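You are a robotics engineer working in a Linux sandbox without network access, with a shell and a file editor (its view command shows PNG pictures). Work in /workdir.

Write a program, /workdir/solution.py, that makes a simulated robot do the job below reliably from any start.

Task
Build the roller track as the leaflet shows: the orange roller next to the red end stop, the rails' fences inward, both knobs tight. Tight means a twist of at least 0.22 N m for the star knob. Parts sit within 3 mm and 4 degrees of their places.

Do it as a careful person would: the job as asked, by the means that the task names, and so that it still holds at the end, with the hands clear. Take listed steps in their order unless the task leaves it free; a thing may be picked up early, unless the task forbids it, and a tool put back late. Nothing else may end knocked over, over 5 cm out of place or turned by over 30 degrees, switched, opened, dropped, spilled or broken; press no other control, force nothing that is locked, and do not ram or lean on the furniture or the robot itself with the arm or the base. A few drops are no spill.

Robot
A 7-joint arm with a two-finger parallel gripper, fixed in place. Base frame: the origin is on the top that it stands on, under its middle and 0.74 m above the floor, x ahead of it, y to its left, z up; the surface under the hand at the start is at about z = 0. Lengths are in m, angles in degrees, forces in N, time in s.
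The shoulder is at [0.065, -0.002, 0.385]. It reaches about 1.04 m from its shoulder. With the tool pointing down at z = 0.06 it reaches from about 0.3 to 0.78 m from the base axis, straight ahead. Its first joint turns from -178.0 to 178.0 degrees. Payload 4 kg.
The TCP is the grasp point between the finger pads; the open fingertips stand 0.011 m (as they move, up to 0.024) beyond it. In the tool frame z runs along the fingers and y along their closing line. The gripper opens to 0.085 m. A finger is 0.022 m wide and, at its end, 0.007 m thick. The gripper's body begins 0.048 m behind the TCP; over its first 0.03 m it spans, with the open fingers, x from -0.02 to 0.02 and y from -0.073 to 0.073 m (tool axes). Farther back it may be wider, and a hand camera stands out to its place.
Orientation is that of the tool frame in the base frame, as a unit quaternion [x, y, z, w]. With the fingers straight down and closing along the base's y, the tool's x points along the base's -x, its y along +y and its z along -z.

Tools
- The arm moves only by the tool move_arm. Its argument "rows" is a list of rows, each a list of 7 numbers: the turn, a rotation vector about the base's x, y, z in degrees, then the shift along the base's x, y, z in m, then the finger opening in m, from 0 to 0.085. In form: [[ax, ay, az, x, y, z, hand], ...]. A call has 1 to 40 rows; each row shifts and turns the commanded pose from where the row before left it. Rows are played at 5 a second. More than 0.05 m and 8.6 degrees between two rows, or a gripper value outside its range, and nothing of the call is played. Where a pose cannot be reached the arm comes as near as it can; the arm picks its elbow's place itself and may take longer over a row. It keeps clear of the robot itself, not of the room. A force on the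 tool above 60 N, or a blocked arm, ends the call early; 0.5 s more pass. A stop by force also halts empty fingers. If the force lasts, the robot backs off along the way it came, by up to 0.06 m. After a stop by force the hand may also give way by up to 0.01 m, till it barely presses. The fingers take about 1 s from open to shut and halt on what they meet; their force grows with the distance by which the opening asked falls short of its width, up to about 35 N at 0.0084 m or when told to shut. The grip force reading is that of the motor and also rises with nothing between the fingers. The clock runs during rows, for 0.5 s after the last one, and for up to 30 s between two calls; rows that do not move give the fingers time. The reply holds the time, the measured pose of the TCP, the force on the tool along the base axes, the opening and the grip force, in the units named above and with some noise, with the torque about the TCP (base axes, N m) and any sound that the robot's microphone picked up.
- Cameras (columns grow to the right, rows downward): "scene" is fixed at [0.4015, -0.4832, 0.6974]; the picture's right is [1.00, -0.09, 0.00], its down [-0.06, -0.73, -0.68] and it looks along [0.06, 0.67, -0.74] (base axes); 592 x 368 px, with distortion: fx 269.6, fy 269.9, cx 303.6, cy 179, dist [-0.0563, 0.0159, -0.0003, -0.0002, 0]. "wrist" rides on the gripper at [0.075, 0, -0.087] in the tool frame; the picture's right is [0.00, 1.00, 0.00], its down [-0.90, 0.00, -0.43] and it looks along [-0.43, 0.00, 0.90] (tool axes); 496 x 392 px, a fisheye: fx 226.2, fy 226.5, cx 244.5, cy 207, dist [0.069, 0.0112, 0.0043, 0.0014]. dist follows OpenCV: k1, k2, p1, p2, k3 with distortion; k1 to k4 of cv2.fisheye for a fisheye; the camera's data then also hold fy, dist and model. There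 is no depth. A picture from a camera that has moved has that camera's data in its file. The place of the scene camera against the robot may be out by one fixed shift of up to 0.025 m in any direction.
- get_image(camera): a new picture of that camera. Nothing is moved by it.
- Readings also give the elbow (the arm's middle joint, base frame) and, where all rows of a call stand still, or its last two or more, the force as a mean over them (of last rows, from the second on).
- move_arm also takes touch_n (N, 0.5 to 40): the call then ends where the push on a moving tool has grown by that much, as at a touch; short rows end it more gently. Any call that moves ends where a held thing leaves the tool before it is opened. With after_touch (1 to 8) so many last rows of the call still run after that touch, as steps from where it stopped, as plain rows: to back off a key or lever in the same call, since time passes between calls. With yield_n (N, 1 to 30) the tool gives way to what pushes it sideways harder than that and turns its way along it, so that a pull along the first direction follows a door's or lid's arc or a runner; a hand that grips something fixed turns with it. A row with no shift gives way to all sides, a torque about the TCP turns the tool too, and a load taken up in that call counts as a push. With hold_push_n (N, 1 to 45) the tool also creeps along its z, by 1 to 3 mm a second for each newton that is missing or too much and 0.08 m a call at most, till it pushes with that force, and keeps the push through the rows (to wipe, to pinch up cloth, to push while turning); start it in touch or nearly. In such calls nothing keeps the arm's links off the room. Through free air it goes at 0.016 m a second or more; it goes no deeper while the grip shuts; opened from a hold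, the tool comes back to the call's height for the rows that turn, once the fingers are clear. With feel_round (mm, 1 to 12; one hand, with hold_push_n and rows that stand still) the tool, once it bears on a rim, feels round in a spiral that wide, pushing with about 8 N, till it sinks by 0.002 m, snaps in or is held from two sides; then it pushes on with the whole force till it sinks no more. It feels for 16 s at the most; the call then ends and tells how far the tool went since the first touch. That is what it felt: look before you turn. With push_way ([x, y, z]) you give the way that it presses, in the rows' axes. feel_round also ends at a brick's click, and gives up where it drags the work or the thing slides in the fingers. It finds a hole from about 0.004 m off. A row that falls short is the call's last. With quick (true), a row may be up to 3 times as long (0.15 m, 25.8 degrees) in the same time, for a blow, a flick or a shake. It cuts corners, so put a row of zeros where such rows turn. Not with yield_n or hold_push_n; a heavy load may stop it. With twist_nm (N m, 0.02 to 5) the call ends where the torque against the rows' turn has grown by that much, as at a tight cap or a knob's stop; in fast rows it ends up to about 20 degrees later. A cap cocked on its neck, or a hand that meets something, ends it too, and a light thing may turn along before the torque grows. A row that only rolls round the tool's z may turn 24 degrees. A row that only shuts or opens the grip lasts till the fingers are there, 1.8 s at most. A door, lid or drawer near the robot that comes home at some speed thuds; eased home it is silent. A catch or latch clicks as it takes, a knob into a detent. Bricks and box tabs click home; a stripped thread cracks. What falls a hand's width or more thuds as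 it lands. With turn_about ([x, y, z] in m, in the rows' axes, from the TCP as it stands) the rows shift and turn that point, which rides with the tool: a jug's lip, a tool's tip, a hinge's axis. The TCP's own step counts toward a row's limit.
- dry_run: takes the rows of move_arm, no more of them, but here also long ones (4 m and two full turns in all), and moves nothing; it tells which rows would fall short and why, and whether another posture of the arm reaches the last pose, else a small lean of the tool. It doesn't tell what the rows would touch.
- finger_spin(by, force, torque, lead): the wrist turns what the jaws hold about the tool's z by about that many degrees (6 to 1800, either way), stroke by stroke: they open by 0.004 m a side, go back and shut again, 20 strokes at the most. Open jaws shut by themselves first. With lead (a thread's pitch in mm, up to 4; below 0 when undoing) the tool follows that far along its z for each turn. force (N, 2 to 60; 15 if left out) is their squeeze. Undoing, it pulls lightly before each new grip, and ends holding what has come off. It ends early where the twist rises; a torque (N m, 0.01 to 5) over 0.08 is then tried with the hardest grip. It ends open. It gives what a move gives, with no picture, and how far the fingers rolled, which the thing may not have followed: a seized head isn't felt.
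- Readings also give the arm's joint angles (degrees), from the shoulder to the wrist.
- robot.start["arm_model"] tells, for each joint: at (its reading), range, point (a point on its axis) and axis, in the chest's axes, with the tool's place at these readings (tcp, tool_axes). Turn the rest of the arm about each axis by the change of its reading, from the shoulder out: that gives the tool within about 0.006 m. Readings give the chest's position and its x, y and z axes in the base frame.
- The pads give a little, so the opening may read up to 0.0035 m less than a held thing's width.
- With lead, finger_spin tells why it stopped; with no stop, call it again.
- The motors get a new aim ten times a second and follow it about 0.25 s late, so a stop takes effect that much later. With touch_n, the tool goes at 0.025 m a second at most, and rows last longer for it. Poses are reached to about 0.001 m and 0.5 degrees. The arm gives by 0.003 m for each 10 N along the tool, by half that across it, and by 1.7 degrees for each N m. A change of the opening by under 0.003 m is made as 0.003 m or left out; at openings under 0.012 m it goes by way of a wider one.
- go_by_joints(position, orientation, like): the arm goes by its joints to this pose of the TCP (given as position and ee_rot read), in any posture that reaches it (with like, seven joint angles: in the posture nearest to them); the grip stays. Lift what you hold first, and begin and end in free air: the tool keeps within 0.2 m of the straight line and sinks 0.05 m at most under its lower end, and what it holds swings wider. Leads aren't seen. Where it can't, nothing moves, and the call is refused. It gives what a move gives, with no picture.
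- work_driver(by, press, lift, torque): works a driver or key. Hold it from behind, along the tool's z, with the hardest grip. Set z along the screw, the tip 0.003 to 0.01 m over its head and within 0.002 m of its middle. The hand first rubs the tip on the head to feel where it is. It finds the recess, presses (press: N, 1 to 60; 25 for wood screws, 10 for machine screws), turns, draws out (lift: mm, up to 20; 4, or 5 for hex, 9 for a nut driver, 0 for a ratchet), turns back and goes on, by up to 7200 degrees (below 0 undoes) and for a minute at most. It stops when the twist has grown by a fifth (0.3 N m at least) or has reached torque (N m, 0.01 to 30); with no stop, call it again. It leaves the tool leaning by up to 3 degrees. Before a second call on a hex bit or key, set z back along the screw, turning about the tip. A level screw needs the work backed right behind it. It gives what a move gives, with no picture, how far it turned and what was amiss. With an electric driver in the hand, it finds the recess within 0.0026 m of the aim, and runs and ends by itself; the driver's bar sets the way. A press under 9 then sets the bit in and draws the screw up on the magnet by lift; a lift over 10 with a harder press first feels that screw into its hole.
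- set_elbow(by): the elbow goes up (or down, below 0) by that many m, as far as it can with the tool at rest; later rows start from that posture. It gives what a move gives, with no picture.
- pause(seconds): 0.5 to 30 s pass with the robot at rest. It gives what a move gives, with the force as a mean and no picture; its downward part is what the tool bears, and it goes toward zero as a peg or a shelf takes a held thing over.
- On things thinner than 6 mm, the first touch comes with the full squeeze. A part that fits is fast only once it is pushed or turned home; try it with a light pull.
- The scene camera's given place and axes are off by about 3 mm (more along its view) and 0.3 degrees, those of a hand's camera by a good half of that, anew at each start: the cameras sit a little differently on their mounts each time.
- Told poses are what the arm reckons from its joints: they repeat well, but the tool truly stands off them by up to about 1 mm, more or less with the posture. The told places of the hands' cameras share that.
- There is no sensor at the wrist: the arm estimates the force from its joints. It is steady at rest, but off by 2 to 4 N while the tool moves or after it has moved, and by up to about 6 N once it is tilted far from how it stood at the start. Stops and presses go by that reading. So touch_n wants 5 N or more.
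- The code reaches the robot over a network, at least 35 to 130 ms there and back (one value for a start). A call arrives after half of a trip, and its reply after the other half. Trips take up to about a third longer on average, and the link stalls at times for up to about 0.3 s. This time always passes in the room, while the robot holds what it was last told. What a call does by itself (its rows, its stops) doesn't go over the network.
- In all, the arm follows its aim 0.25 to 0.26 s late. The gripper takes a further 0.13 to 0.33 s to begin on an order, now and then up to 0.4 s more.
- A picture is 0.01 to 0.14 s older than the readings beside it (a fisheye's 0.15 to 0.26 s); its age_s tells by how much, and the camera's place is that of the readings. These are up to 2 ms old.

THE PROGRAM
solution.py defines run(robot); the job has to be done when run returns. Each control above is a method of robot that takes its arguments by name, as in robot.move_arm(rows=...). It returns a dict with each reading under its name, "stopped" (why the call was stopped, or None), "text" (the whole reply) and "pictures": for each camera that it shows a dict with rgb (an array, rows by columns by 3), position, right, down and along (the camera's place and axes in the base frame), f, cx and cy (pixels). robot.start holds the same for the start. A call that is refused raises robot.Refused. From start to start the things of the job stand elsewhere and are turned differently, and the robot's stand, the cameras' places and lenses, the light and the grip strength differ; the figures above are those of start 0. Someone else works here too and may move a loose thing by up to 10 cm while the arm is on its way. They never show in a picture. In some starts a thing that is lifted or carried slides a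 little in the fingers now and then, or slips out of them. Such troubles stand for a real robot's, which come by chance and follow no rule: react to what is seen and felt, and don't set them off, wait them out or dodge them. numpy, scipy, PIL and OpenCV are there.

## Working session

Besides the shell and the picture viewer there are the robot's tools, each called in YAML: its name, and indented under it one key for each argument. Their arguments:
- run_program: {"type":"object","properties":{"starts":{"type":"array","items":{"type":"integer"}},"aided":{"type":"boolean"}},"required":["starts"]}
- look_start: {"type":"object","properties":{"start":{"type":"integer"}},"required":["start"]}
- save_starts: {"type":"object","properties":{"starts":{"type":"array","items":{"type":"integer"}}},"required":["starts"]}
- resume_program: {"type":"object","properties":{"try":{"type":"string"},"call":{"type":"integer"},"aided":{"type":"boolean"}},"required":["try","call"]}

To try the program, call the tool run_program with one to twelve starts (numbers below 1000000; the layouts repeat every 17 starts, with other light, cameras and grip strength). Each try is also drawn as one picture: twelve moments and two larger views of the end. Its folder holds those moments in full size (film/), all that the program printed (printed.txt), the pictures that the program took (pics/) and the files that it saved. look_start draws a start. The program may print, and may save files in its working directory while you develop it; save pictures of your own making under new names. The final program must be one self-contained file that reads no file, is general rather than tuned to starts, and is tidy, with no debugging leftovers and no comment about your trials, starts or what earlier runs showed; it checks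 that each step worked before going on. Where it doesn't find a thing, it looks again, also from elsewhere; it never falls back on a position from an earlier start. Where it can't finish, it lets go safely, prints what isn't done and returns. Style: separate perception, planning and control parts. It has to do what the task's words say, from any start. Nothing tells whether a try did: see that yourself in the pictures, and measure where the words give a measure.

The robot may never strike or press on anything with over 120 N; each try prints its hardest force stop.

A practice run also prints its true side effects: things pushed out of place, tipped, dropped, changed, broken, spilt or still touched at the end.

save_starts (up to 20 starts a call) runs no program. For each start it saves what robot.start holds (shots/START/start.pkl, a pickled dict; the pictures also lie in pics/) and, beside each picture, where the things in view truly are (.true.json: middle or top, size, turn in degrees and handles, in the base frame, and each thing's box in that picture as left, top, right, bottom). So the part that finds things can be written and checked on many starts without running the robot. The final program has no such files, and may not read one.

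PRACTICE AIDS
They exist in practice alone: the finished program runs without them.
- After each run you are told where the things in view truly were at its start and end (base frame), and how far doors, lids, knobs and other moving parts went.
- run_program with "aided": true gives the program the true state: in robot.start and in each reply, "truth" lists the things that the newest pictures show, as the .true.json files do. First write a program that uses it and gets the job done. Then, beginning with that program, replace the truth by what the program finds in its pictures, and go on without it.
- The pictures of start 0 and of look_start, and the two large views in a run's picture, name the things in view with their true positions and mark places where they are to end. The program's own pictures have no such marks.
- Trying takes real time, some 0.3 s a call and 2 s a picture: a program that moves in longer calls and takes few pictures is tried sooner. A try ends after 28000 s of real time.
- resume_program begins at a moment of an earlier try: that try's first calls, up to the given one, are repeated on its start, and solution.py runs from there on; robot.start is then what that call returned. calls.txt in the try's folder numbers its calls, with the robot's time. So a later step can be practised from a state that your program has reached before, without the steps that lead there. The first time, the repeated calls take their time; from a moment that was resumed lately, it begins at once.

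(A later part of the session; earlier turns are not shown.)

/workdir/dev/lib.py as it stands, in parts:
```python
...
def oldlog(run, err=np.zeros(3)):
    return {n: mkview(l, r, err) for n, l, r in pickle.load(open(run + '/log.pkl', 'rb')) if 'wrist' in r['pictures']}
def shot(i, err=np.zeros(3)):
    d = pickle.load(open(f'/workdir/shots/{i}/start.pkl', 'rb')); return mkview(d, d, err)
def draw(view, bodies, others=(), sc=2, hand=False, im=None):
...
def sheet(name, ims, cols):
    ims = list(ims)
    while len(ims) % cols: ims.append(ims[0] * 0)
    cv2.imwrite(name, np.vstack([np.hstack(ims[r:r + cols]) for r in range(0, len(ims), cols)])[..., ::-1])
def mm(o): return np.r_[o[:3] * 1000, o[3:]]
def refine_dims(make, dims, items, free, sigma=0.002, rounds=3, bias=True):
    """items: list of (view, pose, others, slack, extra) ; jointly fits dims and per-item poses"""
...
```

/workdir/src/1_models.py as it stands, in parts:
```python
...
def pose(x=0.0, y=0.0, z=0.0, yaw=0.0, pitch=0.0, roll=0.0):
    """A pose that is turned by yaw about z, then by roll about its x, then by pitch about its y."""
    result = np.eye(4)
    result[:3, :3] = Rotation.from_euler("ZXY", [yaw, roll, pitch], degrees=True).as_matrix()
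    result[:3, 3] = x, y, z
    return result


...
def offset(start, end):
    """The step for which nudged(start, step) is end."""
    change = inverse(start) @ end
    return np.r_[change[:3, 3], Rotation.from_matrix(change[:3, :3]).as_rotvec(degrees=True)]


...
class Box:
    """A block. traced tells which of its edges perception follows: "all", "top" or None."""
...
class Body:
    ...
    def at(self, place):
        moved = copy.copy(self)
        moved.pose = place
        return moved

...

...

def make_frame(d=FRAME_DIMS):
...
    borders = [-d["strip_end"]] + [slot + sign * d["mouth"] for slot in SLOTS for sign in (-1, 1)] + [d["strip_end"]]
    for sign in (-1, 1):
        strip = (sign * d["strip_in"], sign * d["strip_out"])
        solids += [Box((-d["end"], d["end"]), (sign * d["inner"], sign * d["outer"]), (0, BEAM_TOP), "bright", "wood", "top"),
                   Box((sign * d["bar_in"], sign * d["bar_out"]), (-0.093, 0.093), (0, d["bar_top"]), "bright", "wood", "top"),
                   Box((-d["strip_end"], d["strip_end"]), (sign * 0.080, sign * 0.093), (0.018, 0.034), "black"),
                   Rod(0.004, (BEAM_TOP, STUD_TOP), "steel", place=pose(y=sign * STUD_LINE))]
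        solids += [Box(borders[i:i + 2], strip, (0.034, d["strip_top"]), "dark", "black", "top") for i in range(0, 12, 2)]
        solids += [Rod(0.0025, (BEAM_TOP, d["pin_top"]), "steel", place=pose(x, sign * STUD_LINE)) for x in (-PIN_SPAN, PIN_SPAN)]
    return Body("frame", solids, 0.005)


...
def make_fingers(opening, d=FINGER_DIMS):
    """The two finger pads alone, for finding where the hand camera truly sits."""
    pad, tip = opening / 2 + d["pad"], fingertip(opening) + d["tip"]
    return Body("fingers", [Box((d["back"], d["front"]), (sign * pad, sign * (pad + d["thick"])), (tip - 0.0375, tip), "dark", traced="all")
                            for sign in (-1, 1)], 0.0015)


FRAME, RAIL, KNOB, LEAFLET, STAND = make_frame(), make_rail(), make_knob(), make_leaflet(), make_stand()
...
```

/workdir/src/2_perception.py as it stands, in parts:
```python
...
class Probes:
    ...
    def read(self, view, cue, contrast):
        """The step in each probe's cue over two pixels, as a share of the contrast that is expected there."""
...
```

View /workdir/m1.png

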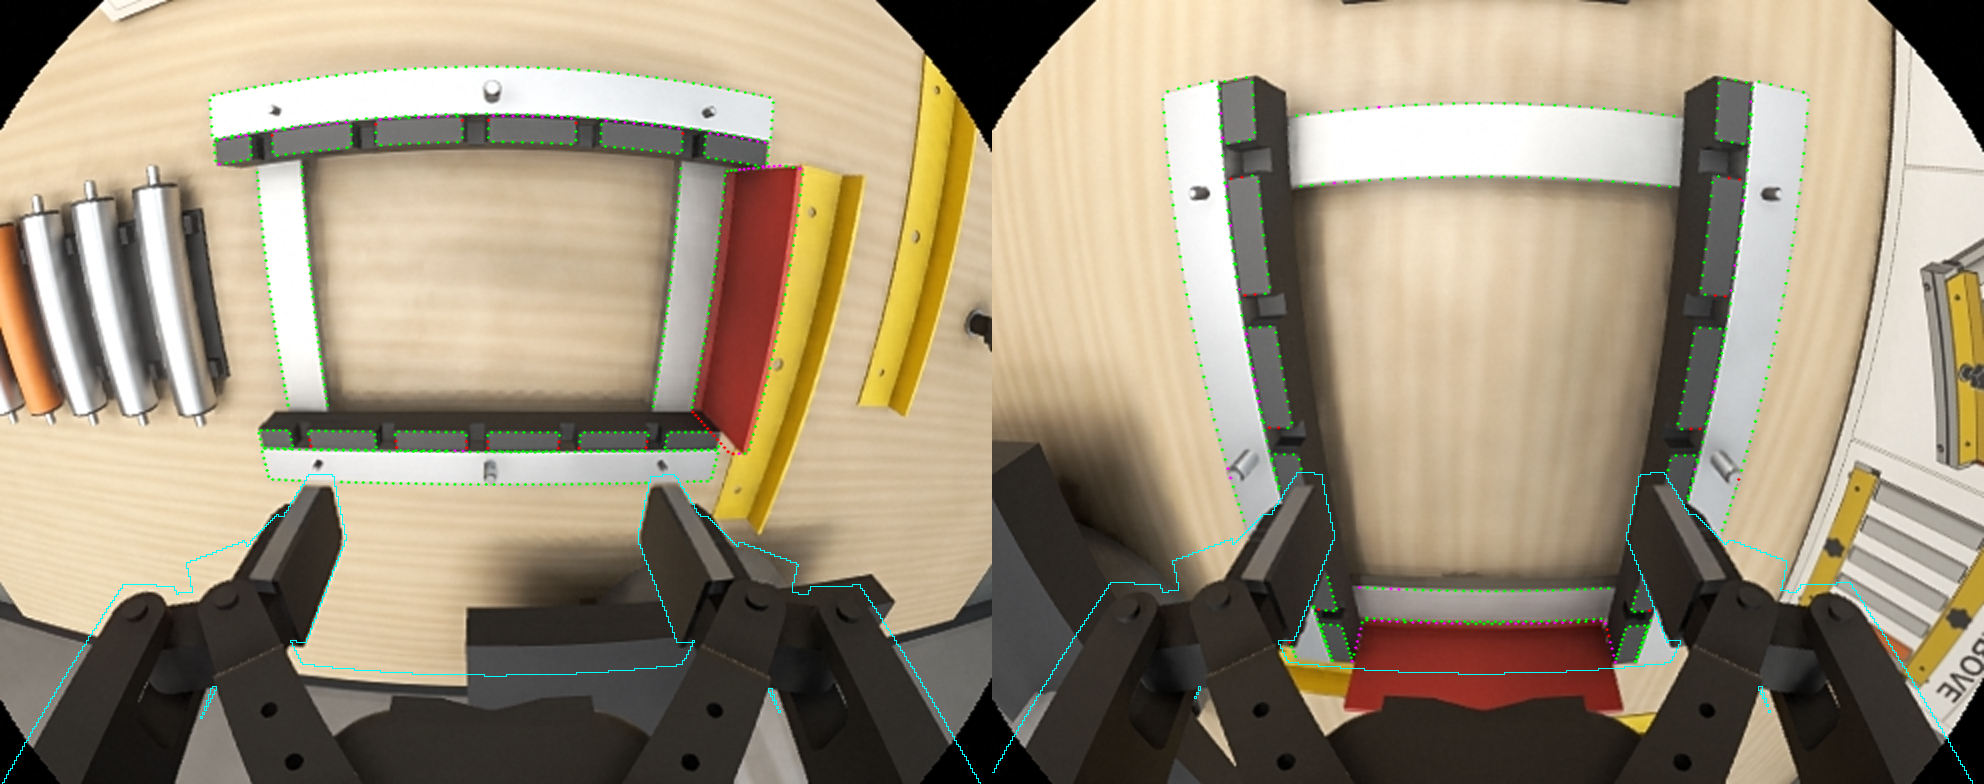

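```bash
cd /workdir; python3 - <<'EOF'
import re
s=open('src/1_models.py').read()
s=s.replace('''FRAME_DIMS = dict(end=0.150, inner=0.093, outer=0.117, strip_in=0.080, strip_out=0.092, strip_end=0.149, strip_top=0.046,
                  mouth=0.006, bar_in=0.112, bar_out=0.140, bar_top=0.020, stop_in=0.140, stop_out=0.145, stop_half=0.077,
                  stop_top=0.078, pin_top=0.053)''','''FRAME_DIMS = dict(end=0.150, inner=0.094, outer=0.118, strip_in=0.080, strip_out=0.093, strip_end=0.149, strip_top=0.0465,
                  mouth=0.0063, bar_in=0.110, bar_out=0.140, bar_top=0.016, stop_in=0.145, stop_out=0.149, stop_half=0.078,
                  stop_top=0.078, pin_top=0.053, foot_in=0.137, foot_top=0.020)''')
s=s.replace('''(0.02, d["stop_top"]), "red", traced="all")]''','''(0.016, d["stop_top"]), "red", traced="all"),
              Box((d["foot_in"], d["stop_out"]), (-d["stop_half"], d["stop_half"]), (0.016, d["foot_top"]), "red")]''')
open('src/1_models.py','w').write(s)
EOF
cat > dev/t6.py <<'EOF'
exec(open('dev/lib.py').read())
V=oldlog('runs/003_start0')
F=FRAME.at(pose(0.33,0.2,0,-90)); items=[]; ims=[]
for n in 'abcdefghijkl':
    t=time.time(); r=fit(F,[V[n]],[],[.003,.003,.002,.3,.3,1]); print(n,mm(offset(F.pose,r.body.pose)),round(r.support,2),r.seen,round(time.time()-t,2))
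    items.append((V[n],r.body.pose,[],[.003,.003,.002,.3,.3,1],()))
d,cur=refine_dims(make_frame,FRAME_DIMS,items,[k for k in FRAME_DIMS if k not in('pin_top','foot_in','foot_top')],rounds=6)
for n,c in zip('abcdefghijkl',cur): print(n,mm(offset(F.pose,c)))
# fingers over the starts
items=[]
for i in range(17):
    v=shot(i); b=make_fingers(v.opening).at(v.tool); r=fit(b,[v],[],[.002,.002,.002,.01,.01,.01]); print(i,v.opening,mm(offset(b.pose,r.body.pose))[:3],round(r.support,2),r.seen)
    if i<2: ims.append(draw(v,[r.body],sc=4)[880:1360,400:1600])
sheet('m1.png',ims,1)
EOF
python3 dev/t6.py
```

```text
a [ 0.88  2.18  1.57  0.14 -0.07 -0.09] 0.96 668 0.12
b [ 0.26  0.63  1.24  0.   -0.16 -0.01] 0.89 676 0.12
c [ 0.19  0.69  1.08  0.25 -0.21  0.01] 0.82 534 0.13
d [ 0.51  0.2   1.34  0.13 -0.26  0.02] 0.88 535 0.13
e [ 0.61  0.51  0.93  0.19 -0.08 -0.01] 0.84 569 0.13
f [ 0.6   0.55  1.35  0.13 -0.15  0.02] 0.82 313 0.11
g [ 1.39  2.02  0.4   0.29 -0.03 -0.05] 0.85 517 0.12
h [ 1.23  2.14  0.95  0.29 -0.03 -0.06] 0.82 498 0.12
i [ 1.03  2.26  1.57  0.39  0.01 -0.07] 0.85 474 0.11
j [ 0.09  2.8   1.11  0.21 -0.   -0.09] 0.85 529 0.11
k [-1.91  0.71  1.58  0.    0.08 -0.02] 0.89 465 0.11
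l [-1.71  0.86  1.72 -0.02  0.1  -0.02] 0.85 461 0.11
end=150.11(0.14) inner=94.11(0.08) outer=118.05(0.10) strip_in=80.03(0.08) strip_out=93.07(0.09) strip_end=148.65(0.17) strip_top=46.82(0.08) mouth=6.42(0.05) bar_in=110.42(0.10) bar_out=139.48(0.13) bar_top=15.95(0.19) stop_in=146.93(0.32) stop_out=149.81(0.30) stop_half=78.91(0.14) stop_top=78.82(0.30)
a [ 0.83  2.19  1.19  0.21  0.06 -0.09]
b [ 0.01  0.59  0.9  -0.   -0.09 -0.06]
c [ 0.    0.6   0.78  0.25 -0.08 -0.03]
d [ 0.37  0.15  1.09  0.18 -0.15 -0.01]
e [ 0.25  0.41  0.55  0.18 -0.04 -0.09]
f [ 0.41  0.4   0.96  0.19 -0.01 -0.05]
g [ 1.33  1.97  0.21  0.33 -0.03 -0.07]
h [ 1.26  2.13  0.77  0.36  0.   -0.05]
i [ 0.99  2.32  1.31  0.45  0.02 -0.04]
j [-0.09  2.95  0.73  0.23  0.13 -0.04]
k [-2.08  0.7   1.42  0.    0.13 -0.01]
l [-1.88  0.84  1.44 -0.06  0.19 -0.04]
0 0.0853 [-1.4   0.48 -1.67] 0.43 182
1 0.0853 [0.6  0.37 4.06] 0.41 182
2 0.0852 [ 1.9  -1.05  0.58] 0.43 182
3 0.0851 [ 0.39 -0.35  1.43] 0.35 182
4 0.0851 [ 0.23 -0.88 -0.74] 0.35 182
5 0.0851 [ 1.39  1.1  -2.09] 0.46 182
6 0.0851 [-1.02 -3.51  3.67] 0.43 183
7 0.0853 [-0.31  0.02 -0.4 ] 0.43 182
8 0.0852 [ 0.04 -0.23 -2.59] 0.45 182
9 0.0851 [ 1.07  0.58 -2.66] 0.42 182
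10 0.0853 [-0.48  0.09  0.63] 0.4 182
11 0.0853 [-0.31 -1.31  0.38] 0.42 182
12 0.0853 [-0.36 -1.65  0.29] 0.45 182
13 0.0851 [ 1.69  1.64 -0.8 ] 0.4 182
14 0.0851 [-2.28 -0.94  0.17] 0.35 182
15 0.0853 [ 3.07 -0.94  0.03] 0.44 182
16 0.0852 [-0.75  1.82  3.05] 0.43 183
```

View /workdir/m1.png

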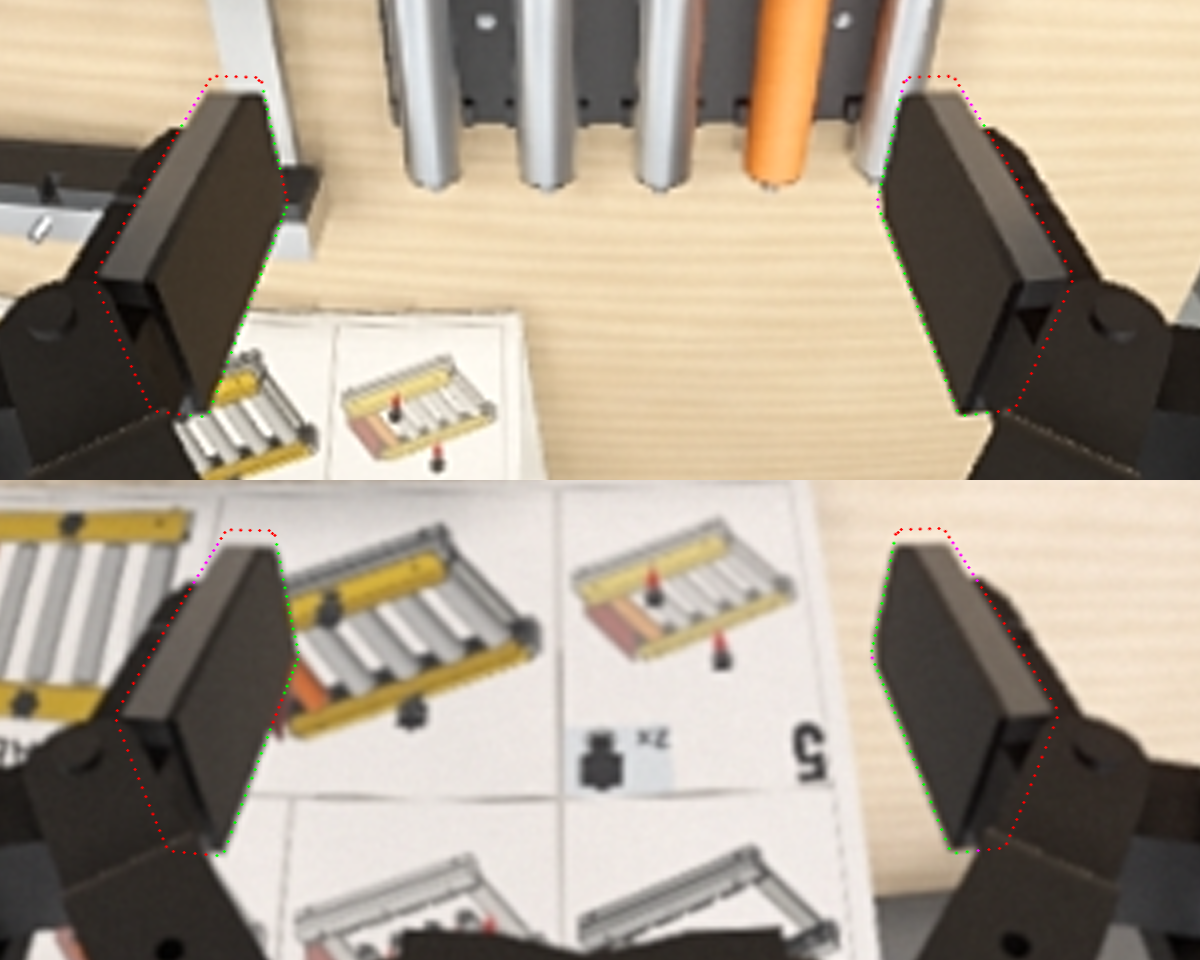

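```bash
cd /workdir; ls; ls src dev runs; cat src/1_models.py
```

```text
dev
m1.png
m2.png
m3.png
m4.png
pics
runs
shots
solution.py
src
start0
dev:
base.py
cam.py
lib.py
logm.py
mont.py
t1.py
t2.py
t3.py
t4.py
t5.py
t6.py

runs:
002_start0
003_start0
004_start0
005_start0
006_start0

src:
1_models.py
2_perception.py
"""Builds the roller track: rollers into the frame, rails onto their pins, knobs screwed tight.

Parts of this file: models, perception, planning, control, and the job that ties them together.
Lengths are in m and angles in degrees; a pose is a 4 x 4 matrix.
"""
import copy
import itertools
from collections import namedtuple
from functools import lru_cache

import cv2
import numpy as np
from scipy import ndimage
from scipy.spatial.transform import Rotation

# ======================================================================================
# Models: poses, solids, and the shapes of the parts and of the hand
# ======================================================================================

UP = np.array([0.0, 0.0, 1.0])


def pose(x=0.0, y=0.0, z=0.0, yaw=0.0, pitch=0.0, roll=0.0):
    """A pose that is turned by yaw about z, then by roll about its x, then by pitch about its y."""
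    result = np.eye(4)
    result[:3, :3] = Rotation.from_euler("ZXY", [yaw, roll, pitch], degrees=True).as_matrix()
    result[:3, 3] = x, y, z
    return result


def inverse(place):
    result = np.eye(4)
    result[:3, :3] = place[:3, :3].T
    result[:3, 3] = -place[:3, :3].T @ place[:3, 3]
    return result


def transform(place, points):
    return np.asarray(points) @ place[:3, :3].T + place[:3, 3]


def shifted(place, shift):
    result = place.copy()
    result[:3, 3] += shift
    return result


def nudged(place, step):
    """The pose after a shift and a turn (a rotation vector), both in its own axes."""
    change = np.eye(4)
    change[:3, :3] = Rotation.from_rotvec(step[3:], degrees=True).as_matrix()
    change[:3, 3] = step[:3]
    return place @ change


def offset(start, end):
    """The step for which nudged(start, step) is end."""
    change = inverse(start) @ end
    return np.r_[change[:3, 3], Rotation.from_matrix(change[:3, :3]).as_rotvec(degrees=True)]


def heading(place):
    return np.degrees(np.arctan2(place[1, 0], place[0, 0]))


def wrap(angle, period=360.0):
    return (angle + period / 2) % period - period / 2


def unit(vectors):
    return vectors / (np.linalg.norm(vectors, axis=-1, keepdims=True) + 1e-12)


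def spread(half, spacing):
    """The middles of the even steps, none longer than spacing, from -half to half."""
    count = max(1, int(np.ceil(2 * half / spacing - 0.05)))
    return (2 * np.arange(count) + 1 - count) * half / count


class Box:
    """A block. traced tells which of its edges perception follows: "all", "top" or None."""

    def __init__(self, x, y, z, material, side=None, traced=None, place=None):
        low, high = np.sort([x, y, z], axis=1).T
        self.half = (high - low) / 2
        self.place = (np.eye(4) if place is None else place) @ pose(*(low + high) / 2)
        self.material, self.side, self.traced = material, side or material, traced

    def hit(self, eye, rays):
        """How far each ray goes till it enters (inf: it misses), and whether it enters by the top."""
        rays = np.where(np.abs(rays) < 1e-9, 1e-9, rays)
        near = (-np.sign(rays) * self.half - eye) / rays
        far = (np.sign(rays) * self.half - eye) / rays
        enter = near.max(axis=1)
        depth = np.where((enter <= far.min(axis=1)) & (enter > 0), enter, np.inf)
        return depth, (near[:, 2] == enter) & (rays[:, 2] < 0)

    def distance(self, points):
        excess = np.abs(points) - self.half
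        return np.linalg.norm(np.maximum(excess, 0), axis=-1) + np.minimum(excess.max(axis=-1), 0)

    def edges(self, eye, spacing):
        """Points on the traced edges, and the edges' directions there."""
        points, directions = [], []
        for axis, first, second in itertools.product(range(3), (-1, 1), (-1, 1)):
            corner = np.insert([first, second], axis, 0) * self.half
            if self.traced == "all" or corner[2] > 0:
                direction = np.eye(3)[axis]
                points.append(corner + np.outer(spread(self.half[axis], spacing), direction))
                directions.append(np.tile(direction, (len(points[-1]), 1)))
        return np.vstack(points), np.vstack(directions)

    def shell(self, spacing):
        """Points all over the surface."""
        grid = np.meshgrid(*[np.linspace(-h, h, int(np.ceil(2 * h / spacing)) + 1) for h in self.half])
        points = np.stack(grid, axis=-1).reshape(-1, 3)
        return points[(np.abs(points) > self.half - 1e-9).any(axis=1)]


class Rod:
    """A cylinder along the z of its place."""

    def __init__(self, radius, z, material, traced=None, place=None):
        self.radius, self.half = radius, abs(z[1] - z[0]) / 2
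        self.place = (np.eye(4) if place is None else place) @ pose(z=(z[0] + z[1]) / 2)
        self.material, self.side, self.traced = material, material, traced

    def rim(self, angles):
        return self.radius * np.stack([np.cos(angles), np.sin(angles), 0 * angles], axis=-1)

    def crossing(self, eye, rays):
        """Where each ray enters and leaves the cylinder, and whether it enters by an end."""
        along = np.where(np.abs(rays[:, 2]) < 1e-9, 1e-9, rays[:, 2])
        near, far = (-np.sign(along) * self.half - eye[2]) / along, (np.sign(along) * self.half - eye[2]) / along
        square = (rays[:, :2] ** 2).sum(axis=1) + 1e-12
        middle = -(rays[:, :2] @ eye[:2]) / square
        chord = middle ** 2 - (eye[:2] @ eye[:2] - self.radius ** 2) / square
        root = np.sqrt(np.maximum(chord, 0))
        enter, leave = np.maximum(near, middle - root), np.minimum(far, middle + root)
        return np.where((chord > 0) & (enter <= leave) & (enter > 0), enter, np.inf), leave, near == enter

    def hit(self, eye, rays):
        enter, _, by_end = self.crossing(eye, rays)
        return enter, by_end

    def distance(self, points):
        excess = np.stack([np.hypot(points[..., 0], points[..., 1]) - self.radius,
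                           np.abs(points[..., 2]) - self.half], axis=-1)
        return np.linalg.norm(np.maximum(excess, 0), axis=-1) + np.minimum(excess.max(axis=-1), 0)

    def grazed(self, eye):
        """The angles round the rim at which sight lines graze the mantle."""
        away = np.hypot(eye[0], eye[1])
        if away <= self.radius:
            return np.zeros(0)
        return np.arctan2(eye[1], eye[0]) + np.array([-1, 1]) * np.arccos(self.radius / away)

    def edges(self, eye, spacing):
        count = max(12, int(4 * np.pi * self.radius / spacing))
        angles = np.linspace(0, 2 * np.pi, count, endpoint=False)
        rim, tangent = self.rim(angles), unit(self.rim(angles + 1e-3) - self.rim(angles - 1e-3))
        points, directions = [rim + self.half * UP], [tangent]
        if self.traced == "all":
            lines = (self.rim(self.grazed(eye))[:, None] + np.outer(spread(self.half, spacing), UP)).reshape(-1, 3)
            points += [rim - self.half * UP, lines]
            directions += [tangent, np.tile(UP, (len(lines), 1))]
        return np.vstack(points), np.vstack(directions)

    def shell(self, spacing):
        angles = np.linspace(0, 2 * np.pi, max(6, int(2 * np.pi * self.radius / spacing)), endpoint=False)
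        levels = np.linspace(-self.half, self.half, int(np.ceil(2 * self.half / spacing)) + 1)
        return (self.rim(angles)[:, None] + np.outer(levels, UP)).reshape(-1, 3)


class Star(Rod):
    """The knob's head: a prism with six lobes, one of them along x."""

    def reach(self, angles):
        return self.radius - KNOB_NOTCH * (0.5 - 0.5 * np.cos(6 * angles)) ** KNOB_POINTEDNESS

    def rim(self, angles):
        return self.reach(angles)[..., None] * np.stack([np.cos(angles), np.sin(angles), 0 * angles], axis=-1)

    def hit(self, eye, rays):
        enter, leave, by_end = self.crossing(eye, rays)
        near = np.isfinite(enter)
        depths = enter[near, None] + (leave - enter)[near, None] * np.linspace(0, 1, 16)
        x, y = (eye[i] + depths * rays[near, i, None] for i in (0, 1))
        enter[near] = np.where(np.hypot(x, y) <= self.reach(np.arctan2(y, x)), depths, np.inf).min(axis=1)
        return enter, by_end

    def grazed(self, eye):
        angles = np.radians(np.arange(360.0))
        rim = self.rim(angles)
        facing = np.cross(self.rim(angles + 1e-3) - rim, eye - rim)[:, 2] > 0
        return angles[facing != np.roll(facing, 1)]


class Body:
    """A rigid thing: its kind, its solids and its pose in the base frame."""

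    def __init__(self, kind, solids, spacing=0.004):
        self.kind, self.solids, self.spacing, self.pose = kind, solids, spacing, np.eye(4)

    def at(self, place):
        moved = copy.copy(self)
        moved.pose = place
        return moved

    @property
    def position(self):
        return self.pose[:3, 3]

    def distance(self, points):
        """How far each point is from the body (below 0: inside)."""
        local = transform(inverse(self.pose), points)
        return np.min([solid.distance(transform(inverse(solid.place), local)) for solid in self.solids], axis=0)

    def edges(self, eye):
        """Points on the traced edges as seen from eye, and the edges' directions, in the body's frame."""
        points, directions = [], []
        for solid in self.solids:
            if solid.traced:
                on_edge, along = solid.edges(transform(inverse(self.pose @ solid.place), eye), self.spacing)
                points.append(transform(solid.place, on_edge))
                directions.append(along @ solid.place[:3, :3].T)
        return np.vstack(points), np.vstack(directions)

    def shell(self, spacing):
        """Points all over the surface, in the body's frame."""
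        return np.vstack([transform(solid.place, solid.shell(spacing)) for solid in self.solids])


# The frame's origin is on the bench under its middle; its x points to the red end stop.
BEAM_TOP = 0.046
SLOTS = (-0.120, -0.064, -0.008, 0.048, 0.104)
AXLE_HEIGHT = 0.038
STUD_LINE = 0.102
STUD_TOP = 0.0625
PIN_SPAN = 0.110

# A roller's origin is its middle, and its x is its axis.
ROLLER_RADIUS = 0.015

# A rail's origin is on its underside at the middle hole; its x runs along it, and its fence is on the -y side.
RAIL_PLATE = 0.003
FENCE_LINE = -0.0205
FENCE_TOP = 0.025

# A knob's origin is in the middle of its underside.
KNOB_HEIGHT = 0.039
KNOB_HEAD = 0.013
KNOB_RADIUS = 0.0185
KNOB_NOTCH = 0.004
KNOB_POINTEDNESS = 0.75
KNOB_WIDTH = 0.0325
THREAD_PITCH = 0.00125
THREAD_LENGTH = 0.0075

FRAME_DIMS = dict(end=0.150, inner=0.094, outer=0.118, strip_in=0.080, strip_out=0.093, strip_end=0.149, strip_top=0.0465,
                  mouth=0.0063, bar_in=0.110, bar_out=0.140, bar_top=0.016, stop_in=0.145, stop_out=0.149, stop_half=0.078,
                  stop_top=0.078, pin_top=0.053, foot_in=0.137, foot_top=0.020)


def make_frame(d=FRAME_DIMS):
    solids = [Box((d["stop_in"], d["stop_out"]), (-d["stop_half"], d["stop_half"]), (0.016, d["stop_top"]), "red", traced="all"),
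              Box((d["foot_in"], d["stop_out"]), (-d["stop_half"], d["stop_half"]), (0.016, d["foot_top"]), "red")]
    borders = [-d["strip_end"]] + [slot + sign * d["mouth"] for slot in SLOTS for sign in (-1, 1)] + [d["strip_end"]]
    for sign in (-1, 1):
        strip = (sign * d["strip_in"], sign * d["strip_out"])
        solids += [Box((-d["end"], d["end"]), (sign * d["inner"], sign * d["outer"]), (0, BEAM_TOP), "bright", "wood", "top"),
                   Box((sign * d["bar_in"], sign * d["bar_out"]), (-0.093, 0.093), (0, d["bar_top"]), "bright", "wood", "top"),
                   Box((-d["strip_end"], d["strip_end"]), (sign * 0.080, sign * 0.093), (0.018, 0.034), "black"),
                   Rod(0.004, (BEAM_TOP, STUD_TOP), "steel", place=pose(y=sign * STUD_LINE))]
        solids += [Box(borders[i:i + 2], strip, (0.034, d["strip_top"]), "dark", "black", "top") for i in range(0, 12, 2)]
        solids += [Rod(0.0025, (BEAM_TOP, d["pin_top"]), "steel", place=pose(x, sign * STUD_LINE)) for x in (-PIN_SPAN, PIN_SPAN)]
    return Body("frame", solids, 0.005)


ROLLER_DIMS = dict(tube=0.075, cap=0.078, cap_radius=0.0147, radius=ROLLER_RADIUS, axle=0.091)


def make_roller(material, d=ROLLER_DIMS):
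    along = pose(pitch=90)
    solids = [Rod(d["radius"], (-d["tube"], d["tube"]), material, "all", along)]
    for sign in (-1, 1):
        solids += [Rod(d["cap_radius"], (sign * d["tube"], sign * d["cap"]), "dark", "all", along),
                   Rod(0.004, (sign * d["cap"], sign * d["axle"]), "steel", None, along)]
    return Body(material + " roller", solids)


RAIL_DIMS = dict(end=0.140, back=-0.022, face=-0.019, lip=0.016, top=FENCE_TOP, big=0.00475, small=0.00325, span=PIN_SPAN)


def make_rail(d=RAIL_DIMS):
    solids = [Box((-d["end"], d["end"]), (d["back"], d["lip"]), (0, RAIL_PLATE), "yellow", traced="all"),
              Box((-d["end"], d["end"]), (d["back"], d["face"]), (0, d["top"]), "yellow", traced="all")]
    solids += [Rod(radius, (0, RAIL_PLATE + 1e-5), "hole", "top", pose(x))
               for x, radius in ((-d["span"], d["small"]), (0, d["big"]), (d["span"], d["small"]))]
    return Body("rail", solids)


KNOB_DIMS = dict(radius=KNOB_RADIUS, top=KNOB_HEIGHT, under=KNOB_HEIGHT - KNOB_HEAD, neck=0.008, washer=0.011, washer_top=0.002)


def make_knob(d=KNOB_DIMS):
    return Body("knob", [Star(d["radius"], (d["under"], d["top"]), "dark", "all"),
                         Rod(d["neck"], (d["washer_top"], d["under"]), "dark", "all"),
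                         Rod(d["washer"], (0, d["washer_top"]), "steel", "all")], 0.003)


def make_leaflet():
    """Its origin is under the middle of the board's lower edge, and the board leans back toward x."""
    board = Box((0, 0.004), (-0.21, 0.21), (0, 0.297), "bright", traced="all", place=pose(z=0.007, pitch=30))
    return Body("leaflet", [board, Box((0.02, 0.19), (-0.2, 0.2), (0, 0.005), "wood")], 0.01)


def make_stand():
    """The robot's own stand and lowest links."""
    return Body("stand", [Box((-0.09, 0.12), (-0.13, 0.215), (0.067, 0.1), "dark"),
                          Rod(0.1, (0, 0.067), "dark"),
                          Rod(0.05, (0.1, 0.44), "bright", place=pose(0.06)),
                          Rod(0.03, (0.1, 1.0), "dark", place=pose(-0.06, 0.17))])


def fingertip(opening):
    """How far the fingertips stand beyond the TCP; they swing on links 0.0575 long."""
    return np.sqrt(0.0575 ** 2 - (opening / 2 - 0.0057) ** 2) - 0.033


def link(start, end, half_width, half_thickness):
    """A bar of the hand between two points given as (y, z) in the tool frame."""
    dy, dz = np.subtract(end, start)
    return Box((-half_width, half_width), (-half_thickness, half_thickness),
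               (-0.7 * half_thickness, np.hypot(dy, dz) + 0.7 * half_thickness), "hand",
               place=pose(0, *start, roll=np.degrees(np.arctan2(-dy, dz))))


@lru_cache(maxsize=64)
def make_hand(opening):
    """The gripper with its cameras and the wrist, in the tool frame."""
    pad, tip = opening / 2, fingertip(opening)
    solids = [Box((-0.02, 0.02), (-0.038, 0.038), (-0.078, -0.052), "hand"),
              Rod(0.038, (-0.15, -0.075), "hand"),
              Rod(0.045, (-0.33, -0.15), "hand"),
              Box((-0.015, 0.015), (-0.015, 0.015), (-0.032, -0.001), "hand", place=pose(0.075, 0, -0.087, pitch=-25.5)),
              Box((0.03, 0.085), (-0.047, 0.047), (-0.19, -0.13), "hand"),
              Box((-0.058, -0.035), (-0.022, 0.022), (-0.135, -0.085), "hand")]
    for sign in (-1, 1):
        knuckle, elbow = (sign * (pad + 0.0075), tip - 0.0445), (sign * (pad + 0.0255), tip - 0.051)
        solids += [Box((-0.011, 0.011), (sign * pad, sign * (pad + 0.007)), (tip - 0.0375, tip), "hand"),
                   link((sign * (pad + 0.007), tip - 0.019), (sign * (pad + 0.013), tip - 0.044), 0.008, 0.005),
                   link(knuckle, elbow, 0.008, 0.0065),
                   link(knuckle, (sign * 0.0132, -0.0775), 0.0195, 0.006),
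                   link(elbow, (sign * (0.055 + 0.17 * pad), -0.065 - 0.5 * pad), 0.0135, 0.006)]
    return Body("hand", solids)


FINGER_DIMS = dict(front=0.011, back=-0.011, pad=0.0, thick=0.007, tip=0.0)


def make_fingers(opening, d=FINGER_DIMS):
    """The two finger pads alone, for finding where the hand camera truly sits."""
    pad, tip = opening / 2 + d["pad"], fingertip(opening) + d["tip"]
    return Body("fingers", [Box((d["back"], d["front"]), (sign * pad, sign * (pad + d["thick"])), (tip - 0.0375, tip), "dark", traced="all")
                            for sign in (-1, 1)], 0.0015)


FRAME, RAIL, KNOB, LEAFLET, STAND = make_frame(), make_rail(), make_knob(), make_leaflet(), make_stand()
STEEL_ROLLER, ORANGE_ROLLER = make_roller("steel"), make_roller("orange")
```

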